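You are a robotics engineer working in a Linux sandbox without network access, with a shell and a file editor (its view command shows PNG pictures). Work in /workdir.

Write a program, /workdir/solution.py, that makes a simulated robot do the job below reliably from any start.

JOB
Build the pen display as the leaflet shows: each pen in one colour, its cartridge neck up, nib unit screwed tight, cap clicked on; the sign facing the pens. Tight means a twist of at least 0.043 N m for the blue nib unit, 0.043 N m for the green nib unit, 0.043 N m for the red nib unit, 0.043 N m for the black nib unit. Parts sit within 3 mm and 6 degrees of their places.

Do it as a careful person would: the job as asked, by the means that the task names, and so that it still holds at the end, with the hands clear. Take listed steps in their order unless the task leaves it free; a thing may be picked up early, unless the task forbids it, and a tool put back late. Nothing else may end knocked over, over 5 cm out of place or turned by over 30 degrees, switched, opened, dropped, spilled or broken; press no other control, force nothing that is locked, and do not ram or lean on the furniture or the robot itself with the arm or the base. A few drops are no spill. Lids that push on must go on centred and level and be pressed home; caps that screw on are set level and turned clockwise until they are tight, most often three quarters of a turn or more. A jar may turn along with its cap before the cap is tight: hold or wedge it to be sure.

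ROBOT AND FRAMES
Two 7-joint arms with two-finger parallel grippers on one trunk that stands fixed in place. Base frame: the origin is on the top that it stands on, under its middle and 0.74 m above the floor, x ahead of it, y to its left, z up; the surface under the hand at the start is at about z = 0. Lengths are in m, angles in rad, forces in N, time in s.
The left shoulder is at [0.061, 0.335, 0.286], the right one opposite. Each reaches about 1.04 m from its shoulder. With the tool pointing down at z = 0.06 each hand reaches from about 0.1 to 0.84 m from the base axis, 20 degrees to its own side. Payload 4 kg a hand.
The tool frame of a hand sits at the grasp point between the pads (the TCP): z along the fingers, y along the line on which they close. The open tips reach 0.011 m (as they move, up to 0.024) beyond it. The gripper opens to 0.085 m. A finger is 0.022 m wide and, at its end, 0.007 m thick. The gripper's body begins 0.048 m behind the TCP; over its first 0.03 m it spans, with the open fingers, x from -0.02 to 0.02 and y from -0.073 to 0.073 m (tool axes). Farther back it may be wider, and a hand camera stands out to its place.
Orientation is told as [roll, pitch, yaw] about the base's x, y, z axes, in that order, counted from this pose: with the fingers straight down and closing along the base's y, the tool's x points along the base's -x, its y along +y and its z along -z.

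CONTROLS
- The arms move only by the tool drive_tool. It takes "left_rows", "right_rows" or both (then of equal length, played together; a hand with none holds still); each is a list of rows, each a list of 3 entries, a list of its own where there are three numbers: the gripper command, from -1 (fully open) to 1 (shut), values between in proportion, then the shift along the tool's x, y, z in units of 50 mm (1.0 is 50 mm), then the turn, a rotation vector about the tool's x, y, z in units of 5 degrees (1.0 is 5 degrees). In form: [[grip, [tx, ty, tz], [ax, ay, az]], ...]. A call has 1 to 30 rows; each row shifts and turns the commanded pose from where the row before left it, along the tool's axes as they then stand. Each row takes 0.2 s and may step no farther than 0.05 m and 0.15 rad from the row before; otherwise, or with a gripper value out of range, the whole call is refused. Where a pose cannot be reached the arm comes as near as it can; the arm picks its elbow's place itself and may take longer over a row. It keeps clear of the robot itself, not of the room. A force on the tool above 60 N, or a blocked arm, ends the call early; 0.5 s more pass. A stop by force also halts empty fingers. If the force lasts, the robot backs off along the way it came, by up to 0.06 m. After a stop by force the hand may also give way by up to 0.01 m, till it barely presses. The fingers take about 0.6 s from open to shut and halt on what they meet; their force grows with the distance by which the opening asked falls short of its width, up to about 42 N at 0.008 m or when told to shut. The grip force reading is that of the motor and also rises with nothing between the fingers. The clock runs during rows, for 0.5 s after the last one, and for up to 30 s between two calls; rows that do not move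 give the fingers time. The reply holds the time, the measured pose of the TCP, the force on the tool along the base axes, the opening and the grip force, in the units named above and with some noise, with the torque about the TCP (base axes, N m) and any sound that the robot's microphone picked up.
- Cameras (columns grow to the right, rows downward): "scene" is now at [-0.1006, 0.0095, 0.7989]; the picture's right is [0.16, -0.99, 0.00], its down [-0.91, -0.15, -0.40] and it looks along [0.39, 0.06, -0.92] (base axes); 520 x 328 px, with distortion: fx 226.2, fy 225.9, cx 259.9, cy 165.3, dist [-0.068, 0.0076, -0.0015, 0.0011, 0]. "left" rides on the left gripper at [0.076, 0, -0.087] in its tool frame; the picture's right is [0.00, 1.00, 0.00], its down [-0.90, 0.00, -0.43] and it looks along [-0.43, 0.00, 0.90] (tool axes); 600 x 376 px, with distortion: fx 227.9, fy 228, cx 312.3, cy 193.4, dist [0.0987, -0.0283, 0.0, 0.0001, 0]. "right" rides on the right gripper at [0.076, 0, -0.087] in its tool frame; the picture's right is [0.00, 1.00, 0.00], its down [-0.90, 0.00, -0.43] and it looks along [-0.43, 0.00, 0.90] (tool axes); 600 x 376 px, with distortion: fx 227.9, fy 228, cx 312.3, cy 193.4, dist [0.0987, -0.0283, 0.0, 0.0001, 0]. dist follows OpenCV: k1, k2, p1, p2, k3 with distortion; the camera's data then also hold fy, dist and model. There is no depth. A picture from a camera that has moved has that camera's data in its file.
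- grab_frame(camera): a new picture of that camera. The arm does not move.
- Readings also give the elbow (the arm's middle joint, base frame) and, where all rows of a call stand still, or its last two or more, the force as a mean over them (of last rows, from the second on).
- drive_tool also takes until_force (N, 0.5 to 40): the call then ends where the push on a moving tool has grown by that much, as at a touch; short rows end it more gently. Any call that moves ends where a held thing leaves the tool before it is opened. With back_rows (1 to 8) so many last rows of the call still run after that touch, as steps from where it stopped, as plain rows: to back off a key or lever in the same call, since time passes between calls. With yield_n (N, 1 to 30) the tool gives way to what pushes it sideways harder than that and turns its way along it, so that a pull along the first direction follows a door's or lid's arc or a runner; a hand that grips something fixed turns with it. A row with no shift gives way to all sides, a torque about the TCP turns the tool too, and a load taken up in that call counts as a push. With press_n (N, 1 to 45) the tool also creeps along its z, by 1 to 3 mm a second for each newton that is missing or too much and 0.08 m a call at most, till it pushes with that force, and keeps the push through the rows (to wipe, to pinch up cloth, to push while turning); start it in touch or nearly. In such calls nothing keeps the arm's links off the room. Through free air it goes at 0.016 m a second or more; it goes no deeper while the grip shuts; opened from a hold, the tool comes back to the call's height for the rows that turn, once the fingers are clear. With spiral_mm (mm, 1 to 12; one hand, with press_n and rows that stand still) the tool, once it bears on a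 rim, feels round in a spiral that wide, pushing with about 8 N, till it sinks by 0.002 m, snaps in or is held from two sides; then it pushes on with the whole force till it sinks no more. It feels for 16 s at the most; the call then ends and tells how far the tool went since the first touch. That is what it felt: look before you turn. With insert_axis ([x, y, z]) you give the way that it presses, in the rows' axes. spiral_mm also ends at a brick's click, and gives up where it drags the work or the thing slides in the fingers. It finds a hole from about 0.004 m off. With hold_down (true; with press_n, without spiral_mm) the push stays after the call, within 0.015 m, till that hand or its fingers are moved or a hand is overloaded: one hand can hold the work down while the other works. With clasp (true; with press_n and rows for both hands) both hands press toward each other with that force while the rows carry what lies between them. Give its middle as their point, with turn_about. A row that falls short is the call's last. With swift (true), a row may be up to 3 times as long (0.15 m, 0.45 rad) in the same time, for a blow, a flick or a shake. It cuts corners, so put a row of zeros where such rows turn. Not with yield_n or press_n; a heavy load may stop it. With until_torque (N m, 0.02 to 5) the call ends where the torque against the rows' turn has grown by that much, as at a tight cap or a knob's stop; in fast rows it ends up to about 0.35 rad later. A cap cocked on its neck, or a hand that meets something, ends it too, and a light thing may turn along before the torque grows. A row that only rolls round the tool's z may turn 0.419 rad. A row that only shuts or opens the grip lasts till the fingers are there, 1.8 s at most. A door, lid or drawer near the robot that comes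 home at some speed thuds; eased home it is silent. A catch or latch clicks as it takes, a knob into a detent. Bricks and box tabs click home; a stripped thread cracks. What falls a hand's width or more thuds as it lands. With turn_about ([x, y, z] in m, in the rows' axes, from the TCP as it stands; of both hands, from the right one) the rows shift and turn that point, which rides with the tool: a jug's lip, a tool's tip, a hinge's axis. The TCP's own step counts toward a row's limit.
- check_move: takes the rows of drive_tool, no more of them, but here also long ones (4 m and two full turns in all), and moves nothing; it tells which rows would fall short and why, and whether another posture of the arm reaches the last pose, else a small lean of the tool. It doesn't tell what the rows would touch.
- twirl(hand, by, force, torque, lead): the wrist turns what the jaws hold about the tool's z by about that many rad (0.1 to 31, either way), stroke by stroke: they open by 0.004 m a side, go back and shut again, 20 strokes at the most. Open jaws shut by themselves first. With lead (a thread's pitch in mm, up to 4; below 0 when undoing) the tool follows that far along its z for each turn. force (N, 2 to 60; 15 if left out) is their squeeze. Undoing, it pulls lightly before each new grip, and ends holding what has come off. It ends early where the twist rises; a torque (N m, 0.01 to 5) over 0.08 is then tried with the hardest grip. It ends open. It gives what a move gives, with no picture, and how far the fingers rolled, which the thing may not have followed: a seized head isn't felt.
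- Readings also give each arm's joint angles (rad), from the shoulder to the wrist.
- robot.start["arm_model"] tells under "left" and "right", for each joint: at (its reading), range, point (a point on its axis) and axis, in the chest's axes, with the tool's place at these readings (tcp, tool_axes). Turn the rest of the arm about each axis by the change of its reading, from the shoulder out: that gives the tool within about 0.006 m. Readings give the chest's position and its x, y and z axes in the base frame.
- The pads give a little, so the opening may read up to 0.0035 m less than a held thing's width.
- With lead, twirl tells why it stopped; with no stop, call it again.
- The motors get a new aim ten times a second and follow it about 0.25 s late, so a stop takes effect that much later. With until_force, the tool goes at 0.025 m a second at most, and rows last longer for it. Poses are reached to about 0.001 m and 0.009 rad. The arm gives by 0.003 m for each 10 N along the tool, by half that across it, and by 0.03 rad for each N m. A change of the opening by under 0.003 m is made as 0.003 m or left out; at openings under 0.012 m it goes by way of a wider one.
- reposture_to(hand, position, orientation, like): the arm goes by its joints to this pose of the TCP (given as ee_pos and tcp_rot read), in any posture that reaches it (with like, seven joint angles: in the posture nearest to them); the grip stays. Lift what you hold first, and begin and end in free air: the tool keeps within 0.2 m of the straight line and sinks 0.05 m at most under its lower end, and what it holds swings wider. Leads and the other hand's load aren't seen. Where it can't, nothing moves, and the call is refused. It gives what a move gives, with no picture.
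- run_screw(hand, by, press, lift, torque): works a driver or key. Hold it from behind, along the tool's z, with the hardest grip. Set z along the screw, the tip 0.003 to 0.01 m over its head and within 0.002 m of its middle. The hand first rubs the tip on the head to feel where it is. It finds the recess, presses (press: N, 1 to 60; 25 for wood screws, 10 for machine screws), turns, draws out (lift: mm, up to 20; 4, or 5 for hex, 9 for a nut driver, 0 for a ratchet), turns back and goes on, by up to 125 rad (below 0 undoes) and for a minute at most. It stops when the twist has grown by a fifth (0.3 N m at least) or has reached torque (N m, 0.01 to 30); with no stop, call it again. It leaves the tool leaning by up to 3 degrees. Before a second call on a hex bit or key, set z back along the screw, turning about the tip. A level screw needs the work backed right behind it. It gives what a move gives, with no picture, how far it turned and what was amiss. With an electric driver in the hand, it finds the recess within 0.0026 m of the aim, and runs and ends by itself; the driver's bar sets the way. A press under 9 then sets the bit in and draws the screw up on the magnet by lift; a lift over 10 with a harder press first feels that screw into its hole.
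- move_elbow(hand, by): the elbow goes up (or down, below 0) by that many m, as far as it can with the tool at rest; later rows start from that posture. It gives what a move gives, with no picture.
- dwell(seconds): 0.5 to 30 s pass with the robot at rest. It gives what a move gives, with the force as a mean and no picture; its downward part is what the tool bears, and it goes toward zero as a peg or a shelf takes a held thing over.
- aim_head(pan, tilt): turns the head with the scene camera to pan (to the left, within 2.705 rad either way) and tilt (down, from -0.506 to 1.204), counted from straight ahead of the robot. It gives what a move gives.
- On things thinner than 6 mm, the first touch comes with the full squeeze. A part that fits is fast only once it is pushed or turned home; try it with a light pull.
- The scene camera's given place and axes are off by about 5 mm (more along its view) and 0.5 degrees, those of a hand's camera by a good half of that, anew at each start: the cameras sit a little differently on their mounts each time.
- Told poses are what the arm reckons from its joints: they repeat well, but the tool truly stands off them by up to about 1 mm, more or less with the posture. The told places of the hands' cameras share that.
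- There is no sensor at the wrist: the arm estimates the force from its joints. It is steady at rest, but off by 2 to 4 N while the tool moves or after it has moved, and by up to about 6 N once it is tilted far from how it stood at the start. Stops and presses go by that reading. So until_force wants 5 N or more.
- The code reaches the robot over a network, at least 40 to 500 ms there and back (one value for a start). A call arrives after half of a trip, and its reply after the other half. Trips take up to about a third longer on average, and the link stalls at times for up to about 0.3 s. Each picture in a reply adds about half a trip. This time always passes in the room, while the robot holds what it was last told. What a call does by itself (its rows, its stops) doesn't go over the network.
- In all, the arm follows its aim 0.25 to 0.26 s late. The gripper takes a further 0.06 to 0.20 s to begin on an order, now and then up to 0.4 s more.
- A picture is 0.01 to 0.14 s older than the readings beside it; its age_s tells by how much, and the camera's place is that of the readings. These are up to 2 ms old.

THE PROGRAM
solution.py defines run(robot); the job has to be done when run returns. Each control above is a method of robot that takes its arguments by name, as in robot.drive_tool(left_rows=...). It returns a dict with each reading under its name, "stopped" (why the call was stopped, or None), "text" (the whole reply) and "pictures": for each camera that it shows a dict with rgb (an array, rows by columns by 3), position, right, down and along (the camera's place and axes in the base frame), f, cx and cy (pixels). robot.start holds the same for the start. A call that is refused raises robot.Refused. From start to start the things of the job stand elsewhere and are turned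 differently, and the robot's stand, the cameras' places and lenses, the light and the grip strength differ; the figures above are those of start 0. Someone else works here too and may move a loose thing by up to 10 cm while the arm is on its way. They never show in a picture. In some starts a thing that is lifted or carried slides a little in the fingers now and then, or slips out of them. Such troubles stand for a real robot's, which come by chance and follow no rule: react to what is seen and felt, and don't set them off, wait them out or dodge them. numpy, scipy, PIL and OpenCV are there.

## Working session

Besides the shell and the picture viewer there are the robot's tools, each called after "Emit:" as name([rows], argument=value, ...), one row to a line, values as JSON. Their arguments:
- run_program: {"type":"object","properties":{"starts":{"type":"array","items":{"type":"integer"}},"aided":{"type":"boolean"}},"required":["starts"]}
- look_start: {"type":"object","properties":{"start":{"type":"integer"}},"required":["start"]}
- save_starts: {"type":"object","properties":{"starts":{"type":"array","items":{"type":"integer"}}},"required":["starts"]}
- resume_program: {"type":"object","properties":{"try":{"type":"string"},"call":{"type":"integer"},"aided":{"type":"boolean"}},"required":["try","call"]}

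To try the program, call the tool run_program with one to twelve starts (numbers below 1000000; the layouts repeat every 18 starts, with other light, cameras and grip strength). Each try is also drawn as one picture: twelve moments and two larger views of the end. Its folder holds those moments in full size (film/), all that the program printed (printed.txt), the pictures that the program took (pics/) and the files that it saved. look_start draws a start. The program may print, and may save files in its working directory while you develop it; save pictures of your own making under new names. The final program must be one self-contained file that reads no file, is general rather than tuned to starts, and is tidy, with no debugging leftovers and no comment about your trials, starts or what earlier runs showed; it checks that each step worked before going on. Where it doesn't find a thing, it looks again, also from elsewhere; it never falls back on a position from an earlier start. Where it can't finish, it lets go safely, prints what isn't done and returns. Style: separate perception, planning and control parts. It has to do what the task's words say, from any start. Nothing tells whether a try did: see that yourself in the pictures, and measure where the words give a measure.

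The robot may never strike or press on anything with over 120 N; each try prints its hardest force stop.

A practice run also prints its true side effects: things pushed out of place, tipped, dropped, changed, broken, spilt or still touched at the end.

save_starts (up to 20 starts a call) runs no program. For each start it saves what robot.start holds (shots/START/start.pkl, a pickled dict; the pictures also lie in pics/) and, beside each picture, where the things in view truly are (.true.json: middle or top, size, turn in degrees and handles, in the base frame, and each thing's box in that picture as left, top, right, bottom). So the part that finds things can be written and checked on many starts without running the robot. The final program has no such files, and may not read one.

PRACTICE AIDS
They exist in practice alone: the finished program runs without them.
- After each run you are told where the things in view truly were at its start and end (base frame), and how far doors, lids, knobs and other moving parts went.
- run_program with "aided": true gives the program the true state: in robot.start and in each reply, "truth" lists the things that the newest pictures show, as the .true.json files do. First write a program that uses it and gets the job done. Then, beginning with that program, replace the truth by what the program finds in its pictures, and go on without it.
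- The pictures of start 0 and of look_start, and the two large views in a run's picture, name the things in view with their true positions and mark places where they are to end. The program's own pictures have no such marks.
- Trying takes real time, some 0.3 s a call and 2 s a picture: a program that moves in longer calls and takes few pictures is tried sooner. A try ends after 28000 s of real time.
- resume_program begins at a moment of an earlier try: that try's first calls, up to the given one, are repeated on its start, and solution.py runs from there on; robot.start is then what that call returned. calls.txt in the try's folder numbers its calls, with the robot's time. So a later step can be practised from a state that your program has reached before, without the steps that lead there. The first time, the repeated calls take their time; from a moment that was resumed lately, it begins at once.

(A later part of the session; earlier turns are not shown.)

```bash
cd /workdir; cat dev/src/54_skills.py
```

```text
HOVER, ASIDE = 30 * MM, 22 * MM
HOME_WITHIN = 8.5 * MM
SNUG, POOR = 1.5 * MM, 16
TIGHT = 0.1
CLICK_FORCES = (12, 19, 26, 33, 40, 45, 45)
THREAD_LEAD, THREAD_TURNS = 2 * MM, 3
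PROBES = [0 * X] + [radius * MM * heading(angle * DEG) for radius, angles in (
    (1.2, (0, 180, 90, 270)), (1.9, (45, 225, 135, 315)), (2.8, (0, 180, 90, 270))) for angle in angles]


class Worker(Lookout):
    """The skills of the two hands."""

    def __init__(self, robot):
        super().__init__(robot)
        self.tried = {part: [] for part in self.scene.parts}
        self.clicked, self.board_shifts_left = set(), 8

    def grasps(self, part, *ignored):
        return plan_grasps(self.hands, part, self.scene.seat(part), self.scene.known(part, *ignored), self.tried[part])

    def approaches(self, part, *ignored):
        """The best grasps of a part or, if it is hemmed in, every so often the best ways to draw it out."""
        grasps = self.grasps(part, *ignored)
        cramped = not grasps or (grasps[0].room < SNUG or grasps[0].cost > POOR) and len(self.tried[part]) % 3
        if cramped and axis(part.pose)[2] < 0.5 and part.kind is not SIGN:
            return plan_drags(self.hands, part, self.scene.known(part, *ignored), self.tried[part]) or grasps
        return grasps

    def in_the_way(self, part):
        """A loose part that lies over a part's seat, or is easily taken and makes it hard to get at; or None."""
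        def trouble(*ignored):
            return min((option.cost + 3 * isinstance(option, Drag) for option in self.approaches(part, *ignored)),
                       default=np.inf)

        def roomy(thing):
            return any(grasp.room >= SNUG for grasp in self.grasps(thing)[:1])

        over_seat = transform(self.scene.seat(part), np.outer(np.linspace(0, part.kind.length, 10), Z))
        for other in self.scene.loose():
            if other is not part and other.clearance(over_seat).min() < part.shape.high[0] + 8 * MM:
                return other
        if roomy(part):
            return None
        near = [other for other in self.scene.loose() if other is not part and other.kind is not SIGN
                and np.linalg.norm(other.centre - part.centre) < 0.07 and roomy(other)]
        troubles = {None: trouble() - 3, **{other: trouble(other) for other in near}} if near else {None: 0}
        return min(troubles, key=troubles.get)

    def spread(self, hand, approach):
        """Sets the opening that an approach needs, clear of all things."""
        gap = approach.grip.opening if isinstance(approach, Grasp) else 0
        if clearance(transform(hand.pose, tool_points(round(gap / MM), False)), self.scene.known(), AMPLE) < AMPLE:
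            hand.rise(STAND_OFF)
        hand.open(gap)

    def come_near(self, hand, outer, inner):
        """Goes to a pose in front of a part, unless the hand is about there already; False if there is no way."""
        there = hand.off(outer) < 12 * MM and hand.can_follow(interpolate(hand.pose, inner))
        return there or self.reach(hand, outer, [inner])

    def pick(self, part):
        """Goes near a part and looks at it afresh; then picks it up, or else makes room around it."""
        options, views = self.approaches(part), []
        if (not options or options[0].cost > POOR or len(self.tried[part]) > 4) and self.shift_board(part):
            return None
        if not options:
            self.scene.doubt(part)
            self.look_around(part.last_seen)
            raise Setback(f'no way was found to take hold of the {part.name}')
        hand = options[0].hand
        self.park(hand.other)
        self.spread(hand, options[0])
        if not part.carrier:
            views += self.look(hand, [part.centre], 0.17, [origin(options[0].stand_off @ CAMERA_IN_TOOL) - part.centre])
        if not any(self.reach(hand, option.stand_off, [option.tool]) for option in options if option.hand is hand):
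            self.tried[part] += [option.tool for option in options if option.hand is hand][:4]
            raise Setback(f'there was no way to the {part.name}')
        views.append(hand.view())
        self.scene.review(part.centre, views, part)
        if not self.scene.confirm(part, views):
            self.look_around(part.last_seen)
            raise Setback(f'the {part.name} was not where it had been seen')
        options = self.approaches(part)
        for option in options:
            handy = option.hand is hand and option.cost < options[0].cost + 4
            if handy and self.come_near(hand, option.stand_off, option.tool):
                self.tried[part].append(option.tool)
                self.spread(hand, option)
                return self.take(part, option) if isinstance(option, Grasp) else self.draw_out(part, option)
        raise Setback(f'the {part.name} called for another approach')

    def take(self, part, grasp):
        hand, tool, grip = grasp.hand, grasp.tool, grasp.grip
        note('take', part.name, hand.name, grasp.cost, grasp.room / MM, grip.cost, grip.opening / MM)  # DEV
        hand.settle(tool @ shift(-Z * 35 * MM), axis(tool))
        if hand.feel(tool, 8) and distance(hand.pose, tool) > 2 * MM:
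            hand.withdraw()
            raise Setback(f'the fingers met something on the way to the {part.name}')
        hand.open(0)
        note('shut', hand.gap / MM, grip.width / MM, origin(inverse(tool) @ hand.pose) / MM)  # DEV
        if not max(grip.width - 5.7 * MM, EMPTY_GAP) < hand.gap < grip.width + 5.7 * MM:
            hand.open(grip.opening)
            hand.withdraw()
            self.scene.doubt(part)
            self.look_around(part.last_seen)
            raise Setback(f'the fingers did not close on the {part.name}')
        way_out = axis(part.pose) if axis(part.pose)[2] > 0.9 else -axis(tool)
        part.put(hand.pose @ gripped(inverse(hand.pose) @ part.pose, part.kind, hand.gap), hand)
        hand.held = part
        self.scene.doubts[part].clear()
        hand.line(shift(0.09 * way_out) @ hand.pose, 0.02)

    def draw_out(self, part, drag):
        """Rolls or pushes a part that lies against something toward the open."""
        hand, tool = drag.hand, drag.tool
        hand.settle(tool @ shift(-Z * 14 * MM), axis(tool))
        touched = bool(hand.line(tool @ shift(Z * 5 * MM * drag.rolling), 1.2 * MM, until_force=5.5))
        note('drag', part.name, hand.name, drag.rolling, drag.cost, drag.move / MM, touched, origin(inverse(tool) @ hand.pose) / MM)  # DEV
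        if touched >= drag.rolling and origin(inverse(tool) @ hand.pose)[2] > -3 * MM:
            hand.line(shift(drag.stroke) @ hand.pose, 2.5 * MM, until_force=15)
            part.put(shift(drag.move / 2) @ part.pose)
        hand.withdraw()
        part.put(None)
        self.look_around(part.last_seen)

    def shift_board(self, part):
        """Slides the peg board a little away from a part that it hems in; False if that can't be done."""
        def plan(hands):
            return plan_board_shifts(hands, part, board, self.board_home, scene.known(part, board))

        scene, board = self.scene, self.scene.board
        if not self.board_shifts_left or part.carrier or rides(part, board) or not (options := plan(self.hands)):
            return False
        self.board_shifts_left -= 1
        hand = options[0].hand
        self.park(hand.other)
        if not any(self.reach(hand, option.stand_off, [option.tool]) for option in options if option.hand is hand):
            return False
        scene.follow(board, [hand.view()])
        drag = next((drag for drag in plan([hand]) if self.come_near(hand, drag.stand_off, drag.tool)), None)
        if drag is None:
            return False
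        hand.open(PEG_GAP)
        hand.settle(drag.tool @ shift(-Z * 20 * MM))
        hand.feel(drag.tool, 8)
        hand.open(0)
        start = hand.pose
        if abs(hand.gap - PEG_WIDTH) < 3 * MM:
            hand.line(shift(drag.stroke) @ start, 2.5 * MM, until_force=15)
            for thing in [other for other in scene.loose() if rides(other, board)] + [board]:
                thing.put(shift((origin(hand.pose) - origin(start)) * [1, 1, 0]) @ thing.pose)
        note('board', hand.name, hand.gap / MM, drag.move / MM, (origin(hand.pose) - origin(start)) / MM)  # DEV
        moved = distance(hand.pose, start) > 5 * MM
        hand.open(PEG_GAP)
        hand.withdraw()
        part.put(None)
        self.look_around(part.last_seen)
        if not moved:
            raise Setback('the peg board did not move')
        return True

    def hand_over(self, giver):
        """Passes a part that is held from the side to the other hand, which takes it by its upper end."""
        part, taker = giver.held, giver.other
        self.look_across(giver)
        if (relative := takeover(part.kind, part.place, giver.gap)) is None:
            return
        width = top_grip(part.kind)[1]
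        taker.withdraw()
        taker.open(width + 14 * MM)
        if not self.reach(giver, offering(giver)):
            raise Setback(f'the {part.name} could not be held out')
        tools = sorted((giver.pose @ relative @ turn(Z * roll) for roll in (0, np.pi)),
                       key=lambda tool: awkwardness(taker, tool))
        tool = next((tool for tool in tools if self.reach(taker, tool @ shift(-Z * 0.065), [tool])), None)
        if tool is None:
            raise Setback(f'the {taker.name} hand could not get to the {part.name}')
        taker.settle(tool @ shift(-Z * 38 * MM), axis(tool))
        if taker.feel(tool, 8) and distance(taker.pose, tool) > 5 * MM:
            taker.withdraw()
            raise Setback(f'the {taker.name} hand met something on the way to the {part.name}')
        taker.open(0)
        note('shut', taker.gap / MM, width / MM, origin(inverse(tool) @ taker.pose) / MM)  # DEV
        if not width - 4 * MM < taker.gap < width + 5.7 * MM:
            taker.open(width + 14 * MM)
            taker.withdraw()
            raise Setback(f'the {taker.name} hand did not get hold of the {part.name}')
        part.put(taker.pose @ gripped(inverse(taker.pose) @ part.pose, part.kind, taker.gap), taker)
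        giver.held, taker.held = None, part
        giver.open(giver.gap + 25 * MM)
        giver.withdraw()

    def set_down(self, hand):
        """Puts what a hand holds down on a free bit of the table."""
        part = hand.held
        self.park(hand.other)
        for tool in free_places(hand, self.scene.known(part)):
            if self.reach(hand, shift(Z * STAND_OFF) @ tool, [tool]):
                hand.line(shift(Z * 15 * MM) @ tool)
                hand.feel(shift(-Z * 4 * MM) @ tool)
                part.put(part.pose)
                hand.open(hand.gap + 14 * MM)
                hand.withdraw()
                return
        raise Setback(f'there was no free place for the {part.name}')

    def hover(self, hands, part, place, opening):
        """Brings a hand over a seat as if it held the part at a place in its fingers, and looks at the seat afresh.

        Gives the hand, its view, and the pose in which it would have the part at the seat.
        """
        scene, kind = self.scene, part.kind
        above = shift(Z * (kind.entry - kind.seat + HOVER))
        for hand, yaw in seatings(hands, kind, scene.seat(part), place, opening, scene.known(part)):
            self.park(hand.other)
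            tool = scene.seat(part) @ turn(Z * yaw) @ inverse(place)
            if any(self.reach(hand, above @ tool @ shift(Y * aside), [tool]) for aside in (ASIDE, -ASIDE, 0)):
                view = hand.view()
                if not scene.follow(scene.stand, [view]):
                    self.recover_stand()
                    raise Setback('the stand was not where it had been seen')
                if kind in (CARTRIDGE, NIB, CAP):
                    scene.follow_barrel(part.colour, view)
                fresh = scene.seat(part) @ turn(Z * yaw) @ inverse(place)
                note('hover', hand.name, (origin(fresh) - origin(tool)) / MM)  # DEV
                if distance(fresh, tool) > 10 * MM:
                    raise Setback('the stand had been moved')
                return hand, view, fresh
        raise Setback(f'there was no way to the place of the {part.name}')

    def set_in(self, hand):
        """Lowers the part that a hand holds upright into its seat and lets go of it."""
        part, kind = hand.held, hand.held.kind
        part.place = gripped(part.place, kind, hand.gap, (-1) ** len(self.tried[part]))
        for _ in range(3):
            self.inspect(hand)
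            _, view, tool = self.hover([hand], part, part.place, hand.gap + 12 * MM)
            seat = tool @ part.place
            if kind is SIGN or confirm_held(part, view):
                break
        tool, hand.heard = seat @ inverse(part.place), ''
        self.tried[part].append(tool)
        self.scene.delivered.add(part)
        if kind is SIGN:
            self.lower_into_slot(hand, tool)
        else:
            hand.settle(shift(Z * (kind.entry - kind.seat + 4 * MM)) @ tool)
            (self.lower_into_hole if kind in (BARREL, BOTTLE) else self.lower_onto_pen)(hand, tool)
        if hand.above(tool) > HOME_WITHIN:
            hand.rise(kind.entry - kind.seat + HOVER - hand.above(tool))
            raise Setback(f'the {part.name} did not go in')
        if 'snap' in hand.heard:
            self.clicked.add(part)
        part.put(shift(Z * THREAD_LEAD * THREAD_TURNS * (kind is NIB)) @ self.scene.seat(part), self.scene.stand)
        hand.open(hand.gap + 12 * MM)
        hand.withdraw()

    @staticmethod
    def lower_into_hole(hand, tool):
        """Feels a part down into a hole of the stand, and rubs round for the hole if it lands on the rim."""
        hand.feel(shift(-Z * 3 * MM) @ tool)
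        note('lowered', hand.held.name, (origin(hand.pose) - origin(tool)) / MM, hand.gap / MM)  # DEV
        if hand.above(tool) > HOME_WITHIN:
            hand.wait(2, press_n=8, spiral_mm=3, insert_axis=(-hand.pose[2, :3]).tolist())
            note('spiral', (origin(hand.pose) - origin(tool)) / MM)  # DEV

    @staticmethod
    def lower_onto_pen(hand, tool):
        """Feels a part down onto a pen. The pen would lean along with rubbing, so the part is lifted between tries."""
        for attempt, aside in enumerate(PROBES):
            if attempt:
                hand.rise(4 * MM)
                hand.line(shift(aside + Z * (hand.above(tool) + 2 * MM)) @ tool)
            hand.feel(shift(aside - Z * 3 * MM) @ tool)
            note('lowered', hand.held.name, aside / MM, (origin(hand.pose) - origin(tool)) / MM)  # DEV
            if hand.above(tool) < HOME_WITHIN:
                break

    def lower_into_slot(self, hand, tool):
        """Leads the sign into its slot by one lower corner, and levels it with that corner at the slot's end."""
        def at(*way):
            return corner_first(tool @ sign.place, *way) @ inverse(sign.place)

        def room(pose):
            return min(hand.arm.ease(pose), clearance(transform(pose, tool_points(3, False)), self.scene.known(sign), 0.03))

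        sign = hand.held
        side = max((1, -1), key=lambda side: room(at(side, 15, 0, -8, 15)))
        hand.settle(at(side, 15, 0, -8, 26))
        for across in (0, 0.9, -0.9, 1.8, -1.8, 2.7, -2.7, 3.6, -3.6):
            if across:
                hand.rise(4 * MM)
                hand.line(at(side, 15, across, -8, 27))
            hand.feel(at(side, 15, across, -8, 14))
            note('corner', side, across, (origin(hand.pose) - origin(at(side, 15, 0, -8, 0))) / MM)  # DEV
            if hand.above(at(side, 15, across, -8, 14)) < 4 * MM:
                levelling = zip((12, 9, 6, 4, 2, 0), (-5, -2, 0, 1, 1.5, 1.5))
                hand.move([at(side, tilt, across, along, 14) for tilt, along in levelling], until_force=12)
                note('levelled', (origin(hand.pose) - origin(tool)) / MM, rotation_of(inverse(tool) @ hand.pose) / DEG)  # DEV
                hand.feel(at(side, 0, across, 0.5, -3), 8)
                note('lowered', (origin(hand.pose) - origin(tool)) / MM)  # DEV
                break

    def screw(self, nib):
        """Screws a nib unit that sits on its barrel tight: until the twist has risen twice in a row."""
        grip, width = top_grip(NIB)
        hand, _, tool = self.hover(self.hands, nib, inverse(grip), width + 12 * MM)
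        hand.open(width + 12 * MM)
        height = origin(nib.pose)[2] - origin(self.scene.seat(nib))[2]
        hand.settle(shift(Z * (height + 25 * MM)) @ tool)
        if hand.feel(shift(Z * height) @ tool, 8) and hand.above(tool) > height + 3 * MM:
            hand.withdraw()
            raise Setback(f'the fingers met something on the way to the {nib.name}')
        nib.put(self.scene.seat(nib), self.scene.stand)
        stops, left = 0, 2 * np.pi * THREAD_TURNS + 2
        for _ in range(6):
            reply = hand.call('twirl', hand=hand.name, by=max(left, 3), force=20, torque=TIGHT, lead=THREAD_LEAD / MM)
            rolled, twisted = reply['fingers rolled'], 'twist' in (reply['stopped'] or '')
            note('twirl', rolled, reply['stopped'], hand.gap / MM, (origin(hand.pose) - origin(tool)) / MM)  # DEV
            left, stops = left - rolled, (stops + 1 if rolled < 0.5 else 1) * twisted
            if stops == 2 or hand.gap < width + 4 * MM:
                break
        hand.command = 1 - 2 * hand.gap / OPEN_GAP
        hand.withdraw()
        if hand.gap < width + 4 * MM:
            self.scene.doubt(nib)
        if stops < 2:
            raise Setback(f'the {nib.name} did not come tight')

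    def press(self, part):
        """Feels for a part's top with the shut fingertips and presses it home, a cap until it clicks."""
        place = inverse(pose_along(Z * (part.kind.length + fingertip(0)), -Z, Y))
        hand, _, tool = self.hover(self.hands, part, place, 0)
        hand.open(0)
        hand.settle(shift(Z * (HOME_WITHIN + 5 * MM)) @ tool)
        hand.heard = ''
        if not hand.feel(shift(-Z * 6 * MM) @ tool):
            hand.rise(STAND_OFF)
            self.scene.doubt(part)
            raise Setback(f'the {part.name} was not felt in its place')
        clicks = part.kind is CAP and part not in self.clicked
        for force in CLICK_FORCES if clicks else CLICK_FORCES[:1]:
            if 'snap' not in hand.heard and (clicks or hand.above(tool) > 2 * MM):
                hand.move([shift(Z * hand.above(tool)) @ tool] * 8, press_n=force)
                note('press', force, hand.heard, (origin(hand.pose) - origin(tool)) / MM)  # DEV
        height = hand.above(tool)
        note('pressed', part.name, height / MM)  # DEV
        if 'snap' in hand.heard:
            self.clicked.add(part)
        hand.rise(STAND_OFF)
        if height > 3 * MM or part.kind is CAP and part not in self.clicked:
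            raise Setback(f'the {part.name} did not go home')
```

```bash
cd /workdir; cat dev/src/60_job.py
```

```text
# ======================================================================================================
# The job
# ======================================================================================================

PATIENCE = 40
OPEN, FASTENED, DOUBTED, DONE = range(4)


class Job:
    """Works through the leaflet's steps in their order, and checks each before the next.

    A part is open until it is fastened in its place, and done once it is seen there. If it isn't seen it is
    doubted, until the fingers have found it there.
    """

    def __init__(self, robot):
        self.worker = Worker(robot)
        self.scene = self.worker.scene
        self.stage = dict.fromkeys(self.scene.parts, OPEN)
        self.effort = dict.fromkeys(self.scene.parts, 0)
        self.setbacks_in_a_row = 0

    def advance(self, part):
        """Takes the next step toward having a part in its place."""
        worker, hand = self.worker, part.carrier
        if burdened := [other for other in worker.hands if other.held not in (None, part)]:
            worker.set_down(burdened[0])
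        elif part.place is None:
            if not worker.search(part):
                self.effort[part] += PATIENCE // 5
                raise Setback(f'the {part.name} was not found')
        elif part.carrier is self.scene.stand:
            (worker.screw if part.kind is NIB else worker.press)(part)
            self.stage[part] = DONE if self.stage[part] == DOUBTED else FASTENED
        elif hand not in worker.hands:
            worker.pick(worker.in_the_way(part) or part)
        elif self.setbacks_in_a_row >= 5 and part.kind is not SIGN:
            worker.set_down(hand)
        elif upright_in_hand(part.place) and can_seat(hand, part.kind, self.scene.seat(part), part.place):
            worker.set_in(hand)
            self.stage[part] = OPEN if part.kind in (NIB, CAP) and part not in worker.clicked else FASTENED
        elif not upright_in_hand(part.place) and takeover(part.kind, part.place, hand.gap) is not None:
            worker.hand_over(hand)
        else:
            worker.set_down(hand)

    def urgency(self, part):
        """A part in hand or on the stand comes first, then the one that is easiest to grasp."""
        if part.place is None:
            return 30 + 3 * self.effort[part]
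        if part.carrier is self.scene.stand or part.carrier in self.worker.hands:
            return -1
        return min((grasp.cost for grasp in self.worker.grasps(part)), default=25) + 3 * max(self.effort[part] - 2, 0)

    def check(self, parts):
        """Looks at a step's parts from several sides, first from the front."""
        scene = self.scene
        middle = np.mean([transform(scene.seat(part), part.kind.length * Z) for part in parts], axis=0)
        sides = np.array([-Y, -X, Y, X]) @ scene.stand.pose[:3, :3].T
        views = self.worker.look(self.worker.nearest_hand(middle), middle + 0.04 * sides[:3], 0.17, 0.07 * sides[1:])
        if not scene.follow(scene.stand, views):
            self.worker.recover_stand()
            raise Setback('the stand was not where it had been seen')
        for part in parts:
            self.stage[part] = DONE if scene.shows_seated(part, views) else DOUBTED

    def complete(self, kind):
        """Carries out one step of the leaflet; False if the patience with a part has run out."""
        while parts := [part for part in self.scene.parts if part.kind is kind and self.stage[part] != DONE]:
            checkpoint(self)  # DEV
            left = [part for part in parts if self.stage[part] != FASTENED]
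            part = min(left, key=self.urgency) if left else parts[0]
            self.effort[part] += 1
            if self.effort[part] > PATIENCE:
                return False
            try:
                note('==', part.name if left else 'check', self.effort[part])  # DEV
                if self.setbacks_in_a_row % 4 == 2:
                    self.worker.regroup()
                if left:
                    self.advance(part)
                else:
                    self.check(parts)
                self.setbacks_in_a_row = 0
            except Setback as setback:
                print(f'Setback: {setback}.')
                self.setbacks_in_a_row += 1
        return True

    def carry_out(self):
        for _ in range(3):
            try:
                if resumed(self): break  # DEV
                self.worker.survey()
                break
            except Setback as setback:
                print(f'Setback: {setback}.')
        else:
            return
        for kind in LEAFLET_STEPS:
            if not self.complete(kind):
                return

    def wind_up(self):
        """Puts down whatever is still held, takes the hands clear and tells what isn't done."""
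        for hand in sorted(self.worker.hands, key=lambda hand: not hand.held):
            for _ in range(3):
                try:
                    if hand.held:
                        self.worker.set_down(hand)
                    self.worker.park(hand)
                    break
                except Setback as setback:
                    print(f'Setback: {setback}.')
        missing = [part.name for part in self.scene.parts if self.stage[part] != DONE]
        print('Not done: ' + ', '.join(missing) + '.' if missing else 'The display is built.')


def run(robot):
    robot = watched(robot)  # DEV
    job = Job(robot)
    try:
        job.carry_out()
    except robot.Refused as refusal:
        print(f'The robot refused a call: {refusal}')
    job.wind_up()
```

```bash
cd /workdir; cat dev/src/20_views.py dev/src/22_edges.py
```

```text
# ======================================================================================================
# Perception
# ======================================================================================================

@dataclass(eq=False)
class Thing:
    """A thing in the room. Its place is its pose on what carries it, if anything does; None while it isn't known."""
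    name: str
    shape: Shape
    place: np.ndarray = None
    carrier: object = None
    kind: Kind = None
    colour: str = None
    last_seen: np.ndarray = None

    @property
    def pose(self):
        return self.place if self.carrier is None else self.carrier.pose @ self.place

    def put(self, pose, carrier=None):
        if pose is not None or self.place is not None:
            self.last_seen = transform(self.pose if pose is None else pose, self.shape.centre)
        self.place, self.carrier = pose if carrier is None else inverse(carrier.pose) @ pose, carrier

    @property
    def centre(self):
        return transform(self.pose, self.shape.centre)

    def clearance(self, points):
        return self.shape.clearance(transform(inverse(self.pose), points))

    def hides(self, eye, points, margin):
        rays, toward = unit(points - eye), self.centre - eye
        near = np.linalg.norm(np.cross(rays, toward), axis=1) < self.shape.radius + margin
        if near.any():
            local = inverse(self.pose)
            near[near] = self.shape.cast(transform(local, eye), transform(local, points[near]), margin)[1] < 1
        return near


COLOURS = {'blue': (57, 80, 142), 'green': (54, 116, 64), 'red': (161, 50, 53), 'purple': (107, 60, 145),
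           'orange': (187, 101, 30), 'gold': (170, 125, 45), 'teal': (40, 105, 115), 'wood': (213, 168, 121),
           'black': (55, 52, 50), 'white': (210, 205, 195), 'grey': (150, 150, 150)}


def balanced(image):
    """The image with its colour cast taken out and its grey surfaces, mostly the table, brought to one level."""
    pixels = image[::4, ::4].reshape(-1, 3)
    top = pixels.max(1)
    grey = pixels[(pixels.min(1) > 0.67 * top) & (top > 0.6 * np.median(top)) & (top < 250)]
    if len(grey) < 100:
        return image
    return image * np.float32(140 / np.median(grey.mean(1)) / np.median(grey / grey.mean(1, keepdims=True), axis=0))


def shade(image, material):
    levels = np.log(image + 8) - np.log(np.float32(COLOURS[material]) + 8)
    brightness = levels @ np.float32([1 / 3] * 3)
    tint = levels - brightness[..., None]
    return brightness * {'black': -0.6, 'white': 0.3}.get(material, 0) - np.sqrt((tint * tint) @ np.float32([1] * 3))


def likeness(image, material):
    """For each pixel, how much more it looks like a material than the table and the wood do."""
    return shade(image, material) - shade(np.float32([COLOURS['grey'], COLOURS['wood']]), material).max()


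def softened(difference):
    return difference / (np.abs(difference) + 0.1)


class Mount:
    """How a hand camera truly sits, against where the robot says it does."""

    def __init__(self):
        self.correction = np.eye(4)
        self.calibrated = False


class View:
    """A hand camera's picture, with the tools' poses and openings at that time; the first tool carries it."""

    def __init__(self, picture, mount, tools):
        self.told = pose_along(picture['position'], picture['along'], picture['right'])
        self.mount, self.tools = mount, tools
        self.focal = np.array([picture['f'], picture.get('fy', picture['f'])])
        self.middle = np.array([picture['cx'], picture['cy']])
        self.distortion = np.array(picture.get('dist', np.zeros(5)), float)
        self.image = balanced(cv2.GaussianBlur(picture['rgb'].astype(np.float32), (0, 0), 0.6))
        self.masks = {}

    @property
    def pose(self):
        return self.told @ self.mount.correction

    @property
    def eye(self):
        return origin(self.pose)

    def project(self, points):
        local = transform(inverse(self.pose), points)
        flat = np.clip(local[..., :2] / np.maximum(local[..., 2:], 1e-4), -1.6, 1.6)
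        x, y = flat[..., 0], flat[..., 1]
        k1, k2, p1, p2, k3 = self.distortion
        square = np.minimum(x * x + y * y, 2.6)
        gain = 1 + square * (k1 + square * (k2 + square * k3)) + 2 * p1 * y + 2 * p2 * x
        return (flat * gain[..., None] + square[..., None] * [p2, p1]) * self.focal + self.middle

    @property
    def open_mask(self):
        """The pixels that no gripper covers."""
        calibrated = self.mount.calibrated
        if calibrated not in self.masks:
            covered = np.zeros(self.image.shape[:2], np.uint8)
            for index, (tool, gap) in enumerate(self.tools):
                for piece in gripper(round(gap / MM)).pieces + (WRIST.pieces if index else []):
                    points = transform(tool, (piece.corners[:, None] + piece.corners[None]).reshape(-1, 3) / 2)
                    points = points[(points - self.eye) @ axis(self.pose) > 0.02]
                    if len(points) > 2:
                        cv2.fillConvexPoly(covered, cv2.convexHull(np.round(self.project(points)).astype(np.int32)), 1)
            covered[[0, -1]] = covered[:, [0, -1]] = 1
            reach = 5 if calibrated else 25
            self.masks[calibrated] = 1 - cv2.dilate(covered, np.ones((reach, reach), np.uint8))
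        return self.masks[calibrated]

    def sees(self, points, others=(), margin=1.5 * MM):
        seen = sample(self.open_mask, self.project(points)) > 0
        for thing in others:
            seen[seen] = ~thing.hides(self.eye, points[seen], margin)
        return seen

    @functools.lru_cache(maxsize=40)
    def likeness(self, material):
        return likeness(self.image, material)


def sample(image, pixels):
    """An image's values at any array of pixel positions; zero outside it."""
    flat = pixels.reshape(-1, 2).astype(np.float32)
    padded = np.zeros((len(flat) // 1024 + 1, 1024, 2), np.float32)
    padded.reshape(-1, 2)[:len(flat)] = flat
    values = cv2.remap(image, padded, None, cv2.INTER_LINEAR)
    return values.reshape(-1, *image.shape[2:])[:len(flat)].reshape(pixels.shape[:-1] + image.shape[2:])


def contrast(inner, outer, beyond):
    """For each edge, a mix of red, green and blue that is high on its inner side and blind to shadows outside."""
    inside = unit(np.reshape([COLOURS[name] for name in inner], (-1, 3)))
    outside = unit(np.reshape([COLOURS.get(name, seen) for name, seen in zip(outer, beyond)], (-1, 3)))
    outside[inner == 'wood'] = unit(COLOURS['grey'])
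    lighter = np.isin(inner, ('white', 'grey')) * (outer == '') + 1.0 * (outer == 'black') - 1.0 * (inner == 'black')
    return unit(inside - outside * np.sum(inside * outside, axis=1, keepdims=True) + lighter[:, None] * 0.4)


@dataclass
class Edges:
    """Model points on edges, how far off the picture shows each edge, and how that changes as the point moves."""
    points: np.ndarray
    slopes: np.ndarray
    offsets: np.ndarray
    found: np.ndarray

    def rows(self, pivot):
        return np.c_[self.slopes, np.cross(self.points - pivot, self.slopes)]

    def weights(self, reach):
        weights = self.found / (1 + (self.offsets / max(0.5, reach / 4)) ** 2)
        return weights / (0.4 ** 2 * (1 + weights.sum() / 60))


def measure_edges(view, shape, pose, reach, others):
    """Looks for a shape's edges within so many pixels of where a pose puts them."""
    eye = transform(inverse(pose), view.eye)
    pixel = np.linalg.norm(eye - shape.centre) / view.focal[0]
    points, across, inner, outer = shape.outline(eye, 0.7 * pixel)
    points, across = transform(pose, points), across @ pose[:3, :3].T
    seen = view.sees(points, others)
    points, across, inner, outer = points[seen], across[seen], inner[seen], outer[seen]
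    pixels = view.project(points)
    jacobian = (view.project(points[:, None] + 1e-5 * np.eye(3)) - pixels[:, None]) / 1e-5
    along = np.einsum('nk,nkj->nj', np.cross(across, points - view.eye), jacobian)
    normals = unit(along[:, ::-1] * [1, -1])
    normals *= np.sign(np.einsum('nk,nkj,nj->n', across, jacobian, normals))[:, None]
    steps = np.arange(-reach - 1, reach + 1.01, 0.5)
    profiles = sample(view.image, pixels[:, None] + steps[:, None] * normals[:, None])
    levels = np.einsum('nsc,nc->ns', profiles, contrast(inner, outer, profiles[:, -1]))
    drops, steps = levels[:, :-2] - levels[:, 2:], steps[1:-1]
    peaks = (drops[:, 1:-1] >= drops[:, :-2]) & (drops[:, 1:-1] >= drops[:, 2:])
    merit = np.where(peaks, drops[:, 1:-1], 0) * np.exp(-0.5 * (steps[1:-1] / reach) ** 2)
    best, index = merit.argmax(1) + 1, np.arange(len(points))
    before, peak, after = (drops[index, best + k] for k in (-1, 0, 1))
    offsets = steps[best] + 0.25 * np.clip((after - before) / np.maximum(2 * peak - before - after, 1e-6), -1, 1)
    return Edges(points, np.einsum('nkj,nj->nk', jacobian, normals), offsets, merit.max(1, initial=0) > 3)


def nudged(pose, pivot, change):
    return shift(pivot + change[:3]) @ turn(change[3:]) @ shift(-pivot) @ pose


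def slack(sideways, upward, tilt, yaw):
    """Standard deviations of a pose, from millimetres and degrees."""
    return np.array([sideways * MM, sideways * MM, upward * MM, tilt * DEG, tilt * DEG, yaw * DEG])


ON_TABLE = slack(30, 0.3, 0.05, 20)


def fit(views, shape, pose, sigmas, others=(), reaches=(4, 2.5, 1.5, 1.5), frames=None):
    """Refines a pose on the edges in some views; gives it and the share of the edges that agree.

    With frames, one for each view, the pose is counted in the frame and the shape moves with it.
    """
    frames = frames or [np.eye(4)] * len(views)
    pivot, change, agreeing = transform(pose, shape.centre), np.zeros(6), []
    for reach in reaches:
        normal, pull = np.diag(sigmas ** -2.0), -change / sigmas ** 2
        agreeing = []
        for view, frame in zip(views, frames):
            edges = measure_edges(view, shape, frame @ nudged(pose, pivot, change), reach, others)
            rows = edges.rows(transform(frame, pivot + change[:3])) @ np.kron(np.eye(2), frame[:3, :3])
            weighted = rows.T * edges.weights(reach)
            normal, pull = normal + weighted @ rows, pull + weighted @ edges.offsets
            agreeing += list(edges.found & (np.abs(edges.offsets) < 1))
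        change = change + np.linalg.solve(normal, pull)
    return nudged(pose, pivot, change), sum(agreeing) / max(len(agreeing), 12)


MOUNT_ERROR, ARM_ERROR, AT_REST = slack(4, 4, 0.4, 0.4), slack(0.5, 0.5, 0.1, 0.1), slack(30, 0.2, 0.05, 20)


def sighting(view, seen, expected, others):
    """How far a view shows the stand from where it is expected, and the weight matrix of that finding."""
    edges = measure_edges(view, STAND, seen, 1.5, others)
    rows = edges.rows(origin(seen))
    weighted = rows.T * edges.weights(1.5)
    covariance = np.linalg.inv(weighted @ rows + np.diag(slack(50, 50, 10, 10) ** -2.0))
    apart = np.r_[origin(seen) - origin(expected), rotation_of(seen @ inverse(expected))]
    return apart + covariance @ weighted @ edges.offsets, np.linalg.inv(covariance + np.diag(ARM_ERROR ** 2))


def reconcile(mount, expected, sightings):
    """A camera's mount and the stand's pose on which the sightings agree, and how many of them do."""
    sigmas = np.r_[MOUNT_ERROR, AT_REST]
    so_far = np.r_[origin(mount.correction), rotation_of(mount.correction), np.zeros(6)]
    change = np.zeros(12)
    for tolerance in (np.inf, 100, 40, 20, 20):
        normal, pull, agreeing = np.diag(sigmas ** -2.0), -so_far / sigmas ** 2, 0
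        for view, (apart, weight) in sightings.items():
            rows = np.hstack([-np.kron(np.eye(2), view.pose[:3, :3]), np.eye(6)])
            rows[:3, 3:6] = skew(origin(expected) - view.eye) @ view.pose[:3, :3]
            miss = apart - rows @ change
            trust = 1 / (1 + miss @ weight @ miss / tolerance)
            normal, pull = normal + trust * rows.T @ weight @ rows, pull + trust * rows.T @ weight @ apart
            agreeing += trust > 0.5
        change = np.linalg.solve(normal, pull)
    correction = mount.correction @ nudged(np.eye(4), np.zeros(3), change[:6])
    return correction, nudged(expected, origin(expected), change[6:]), agreeing


MAP_STEP = 3 * MM
MAP_X, MAP_Y = np.arange(0, 0.78, MAP_STEP), np.arange(-0.81, 0.66, MAP_STEP)


def map_points(height):
    x, y = np.meshgrid(MAP_X, MAP_Y, indexing='ij')
    return np.stack([x, y, np.full_like(x, height)], axis=-1)


def edge_map(views, height, mix):
    """The mean direction of the steps in brightness or colour on a level plane, as a vector for each map cell."""
    points = map_points(height)
    total, count = np.zeros(points.shape[:2] + (2,), np.float32), np.zeros(points.shape[:2], np.float32)
    for view in views:
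        pixels = view.project(points)
        seen = cv2.erode(sample(view.open_mask, pixels), np.ones((3, 3)))
        level = cv2.GaussianBlur(sample(view.image, pixels) @ np.float32(mix), (0, 0), 0.7)
        slope = np.stack(np.gradient(level), axis=-1)
        total += slope / np.hypot(np.linalg.norm(slope, axis=-1), 7)[..., None] * seen[..., None]
        count += seen
    return cv2.GaussianBlur(total / (count[..., None] + 0.5), (0, 0), 0.8)


def match_marks(views, shape, yaws, count=3):
    """The poses on the table at which a shape's level marks best match the pictures, with scores, the best first."""
    points, along = shape.edges[:2]
    level = (np.abs(along[:, 2]) < 0.01) & (points[:, 2] < 0.1)
    points, inward = points[level], np.cross(Z, along[level])
    heights, layers = np.unique(points[:, 2].round(4), return_inverse=True)
    mix = contrast(shape.materials[:1], shape.materials[-1:], [COLOURS['grey']])[0]
    maps = np.concatenate([edge_map(views, height, mix) for height in heights], axis=-1)
    half = int(np.linalg.norm(points[:, :2], axis=1).max() / MAP_STEP) + 1
    maps = np.pad(maps, ((half, half), (half, half), (0, 0))).transpose(2, 0, 1).copy()
    best, best_yaw = np.full((len(MAP_X), len(MAP_Y)), -np.inf), np.zeros((len(MAP_X), len(MAP_Y)))
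    for yaw in yaws:
        cells = np.round(transform(turn(Z * yaw), points) / MAP_STEP).astype(int) + half
        score = np.zeros(best.shape, np.float32)
        for (i, j, _), layer, direction in zip(cells, layers, transform(turn(Z * yaw), inward) / len(points)):
            for k in (0, 1):
                score = cv2.scaleAdd(maps[2 * layer + k, i:i + len(MAP_X), j:j + len(MAP_Y)], direction[k], score)
        best_yaw[score > best] = yaw
        best = np.maximum(best, score)
    peaks = sorted(map(tuple, np.argwhere(best == ndimage.maximum_filter(best, 25))), key=lambda cell: -best[cell])
    return [(shift([MAP_X[i], MAP_Y[j], 0]) @ turn(Z * best_yaw[i, j]), float(best[i, j])) for i, j in peaks[:count]]
```

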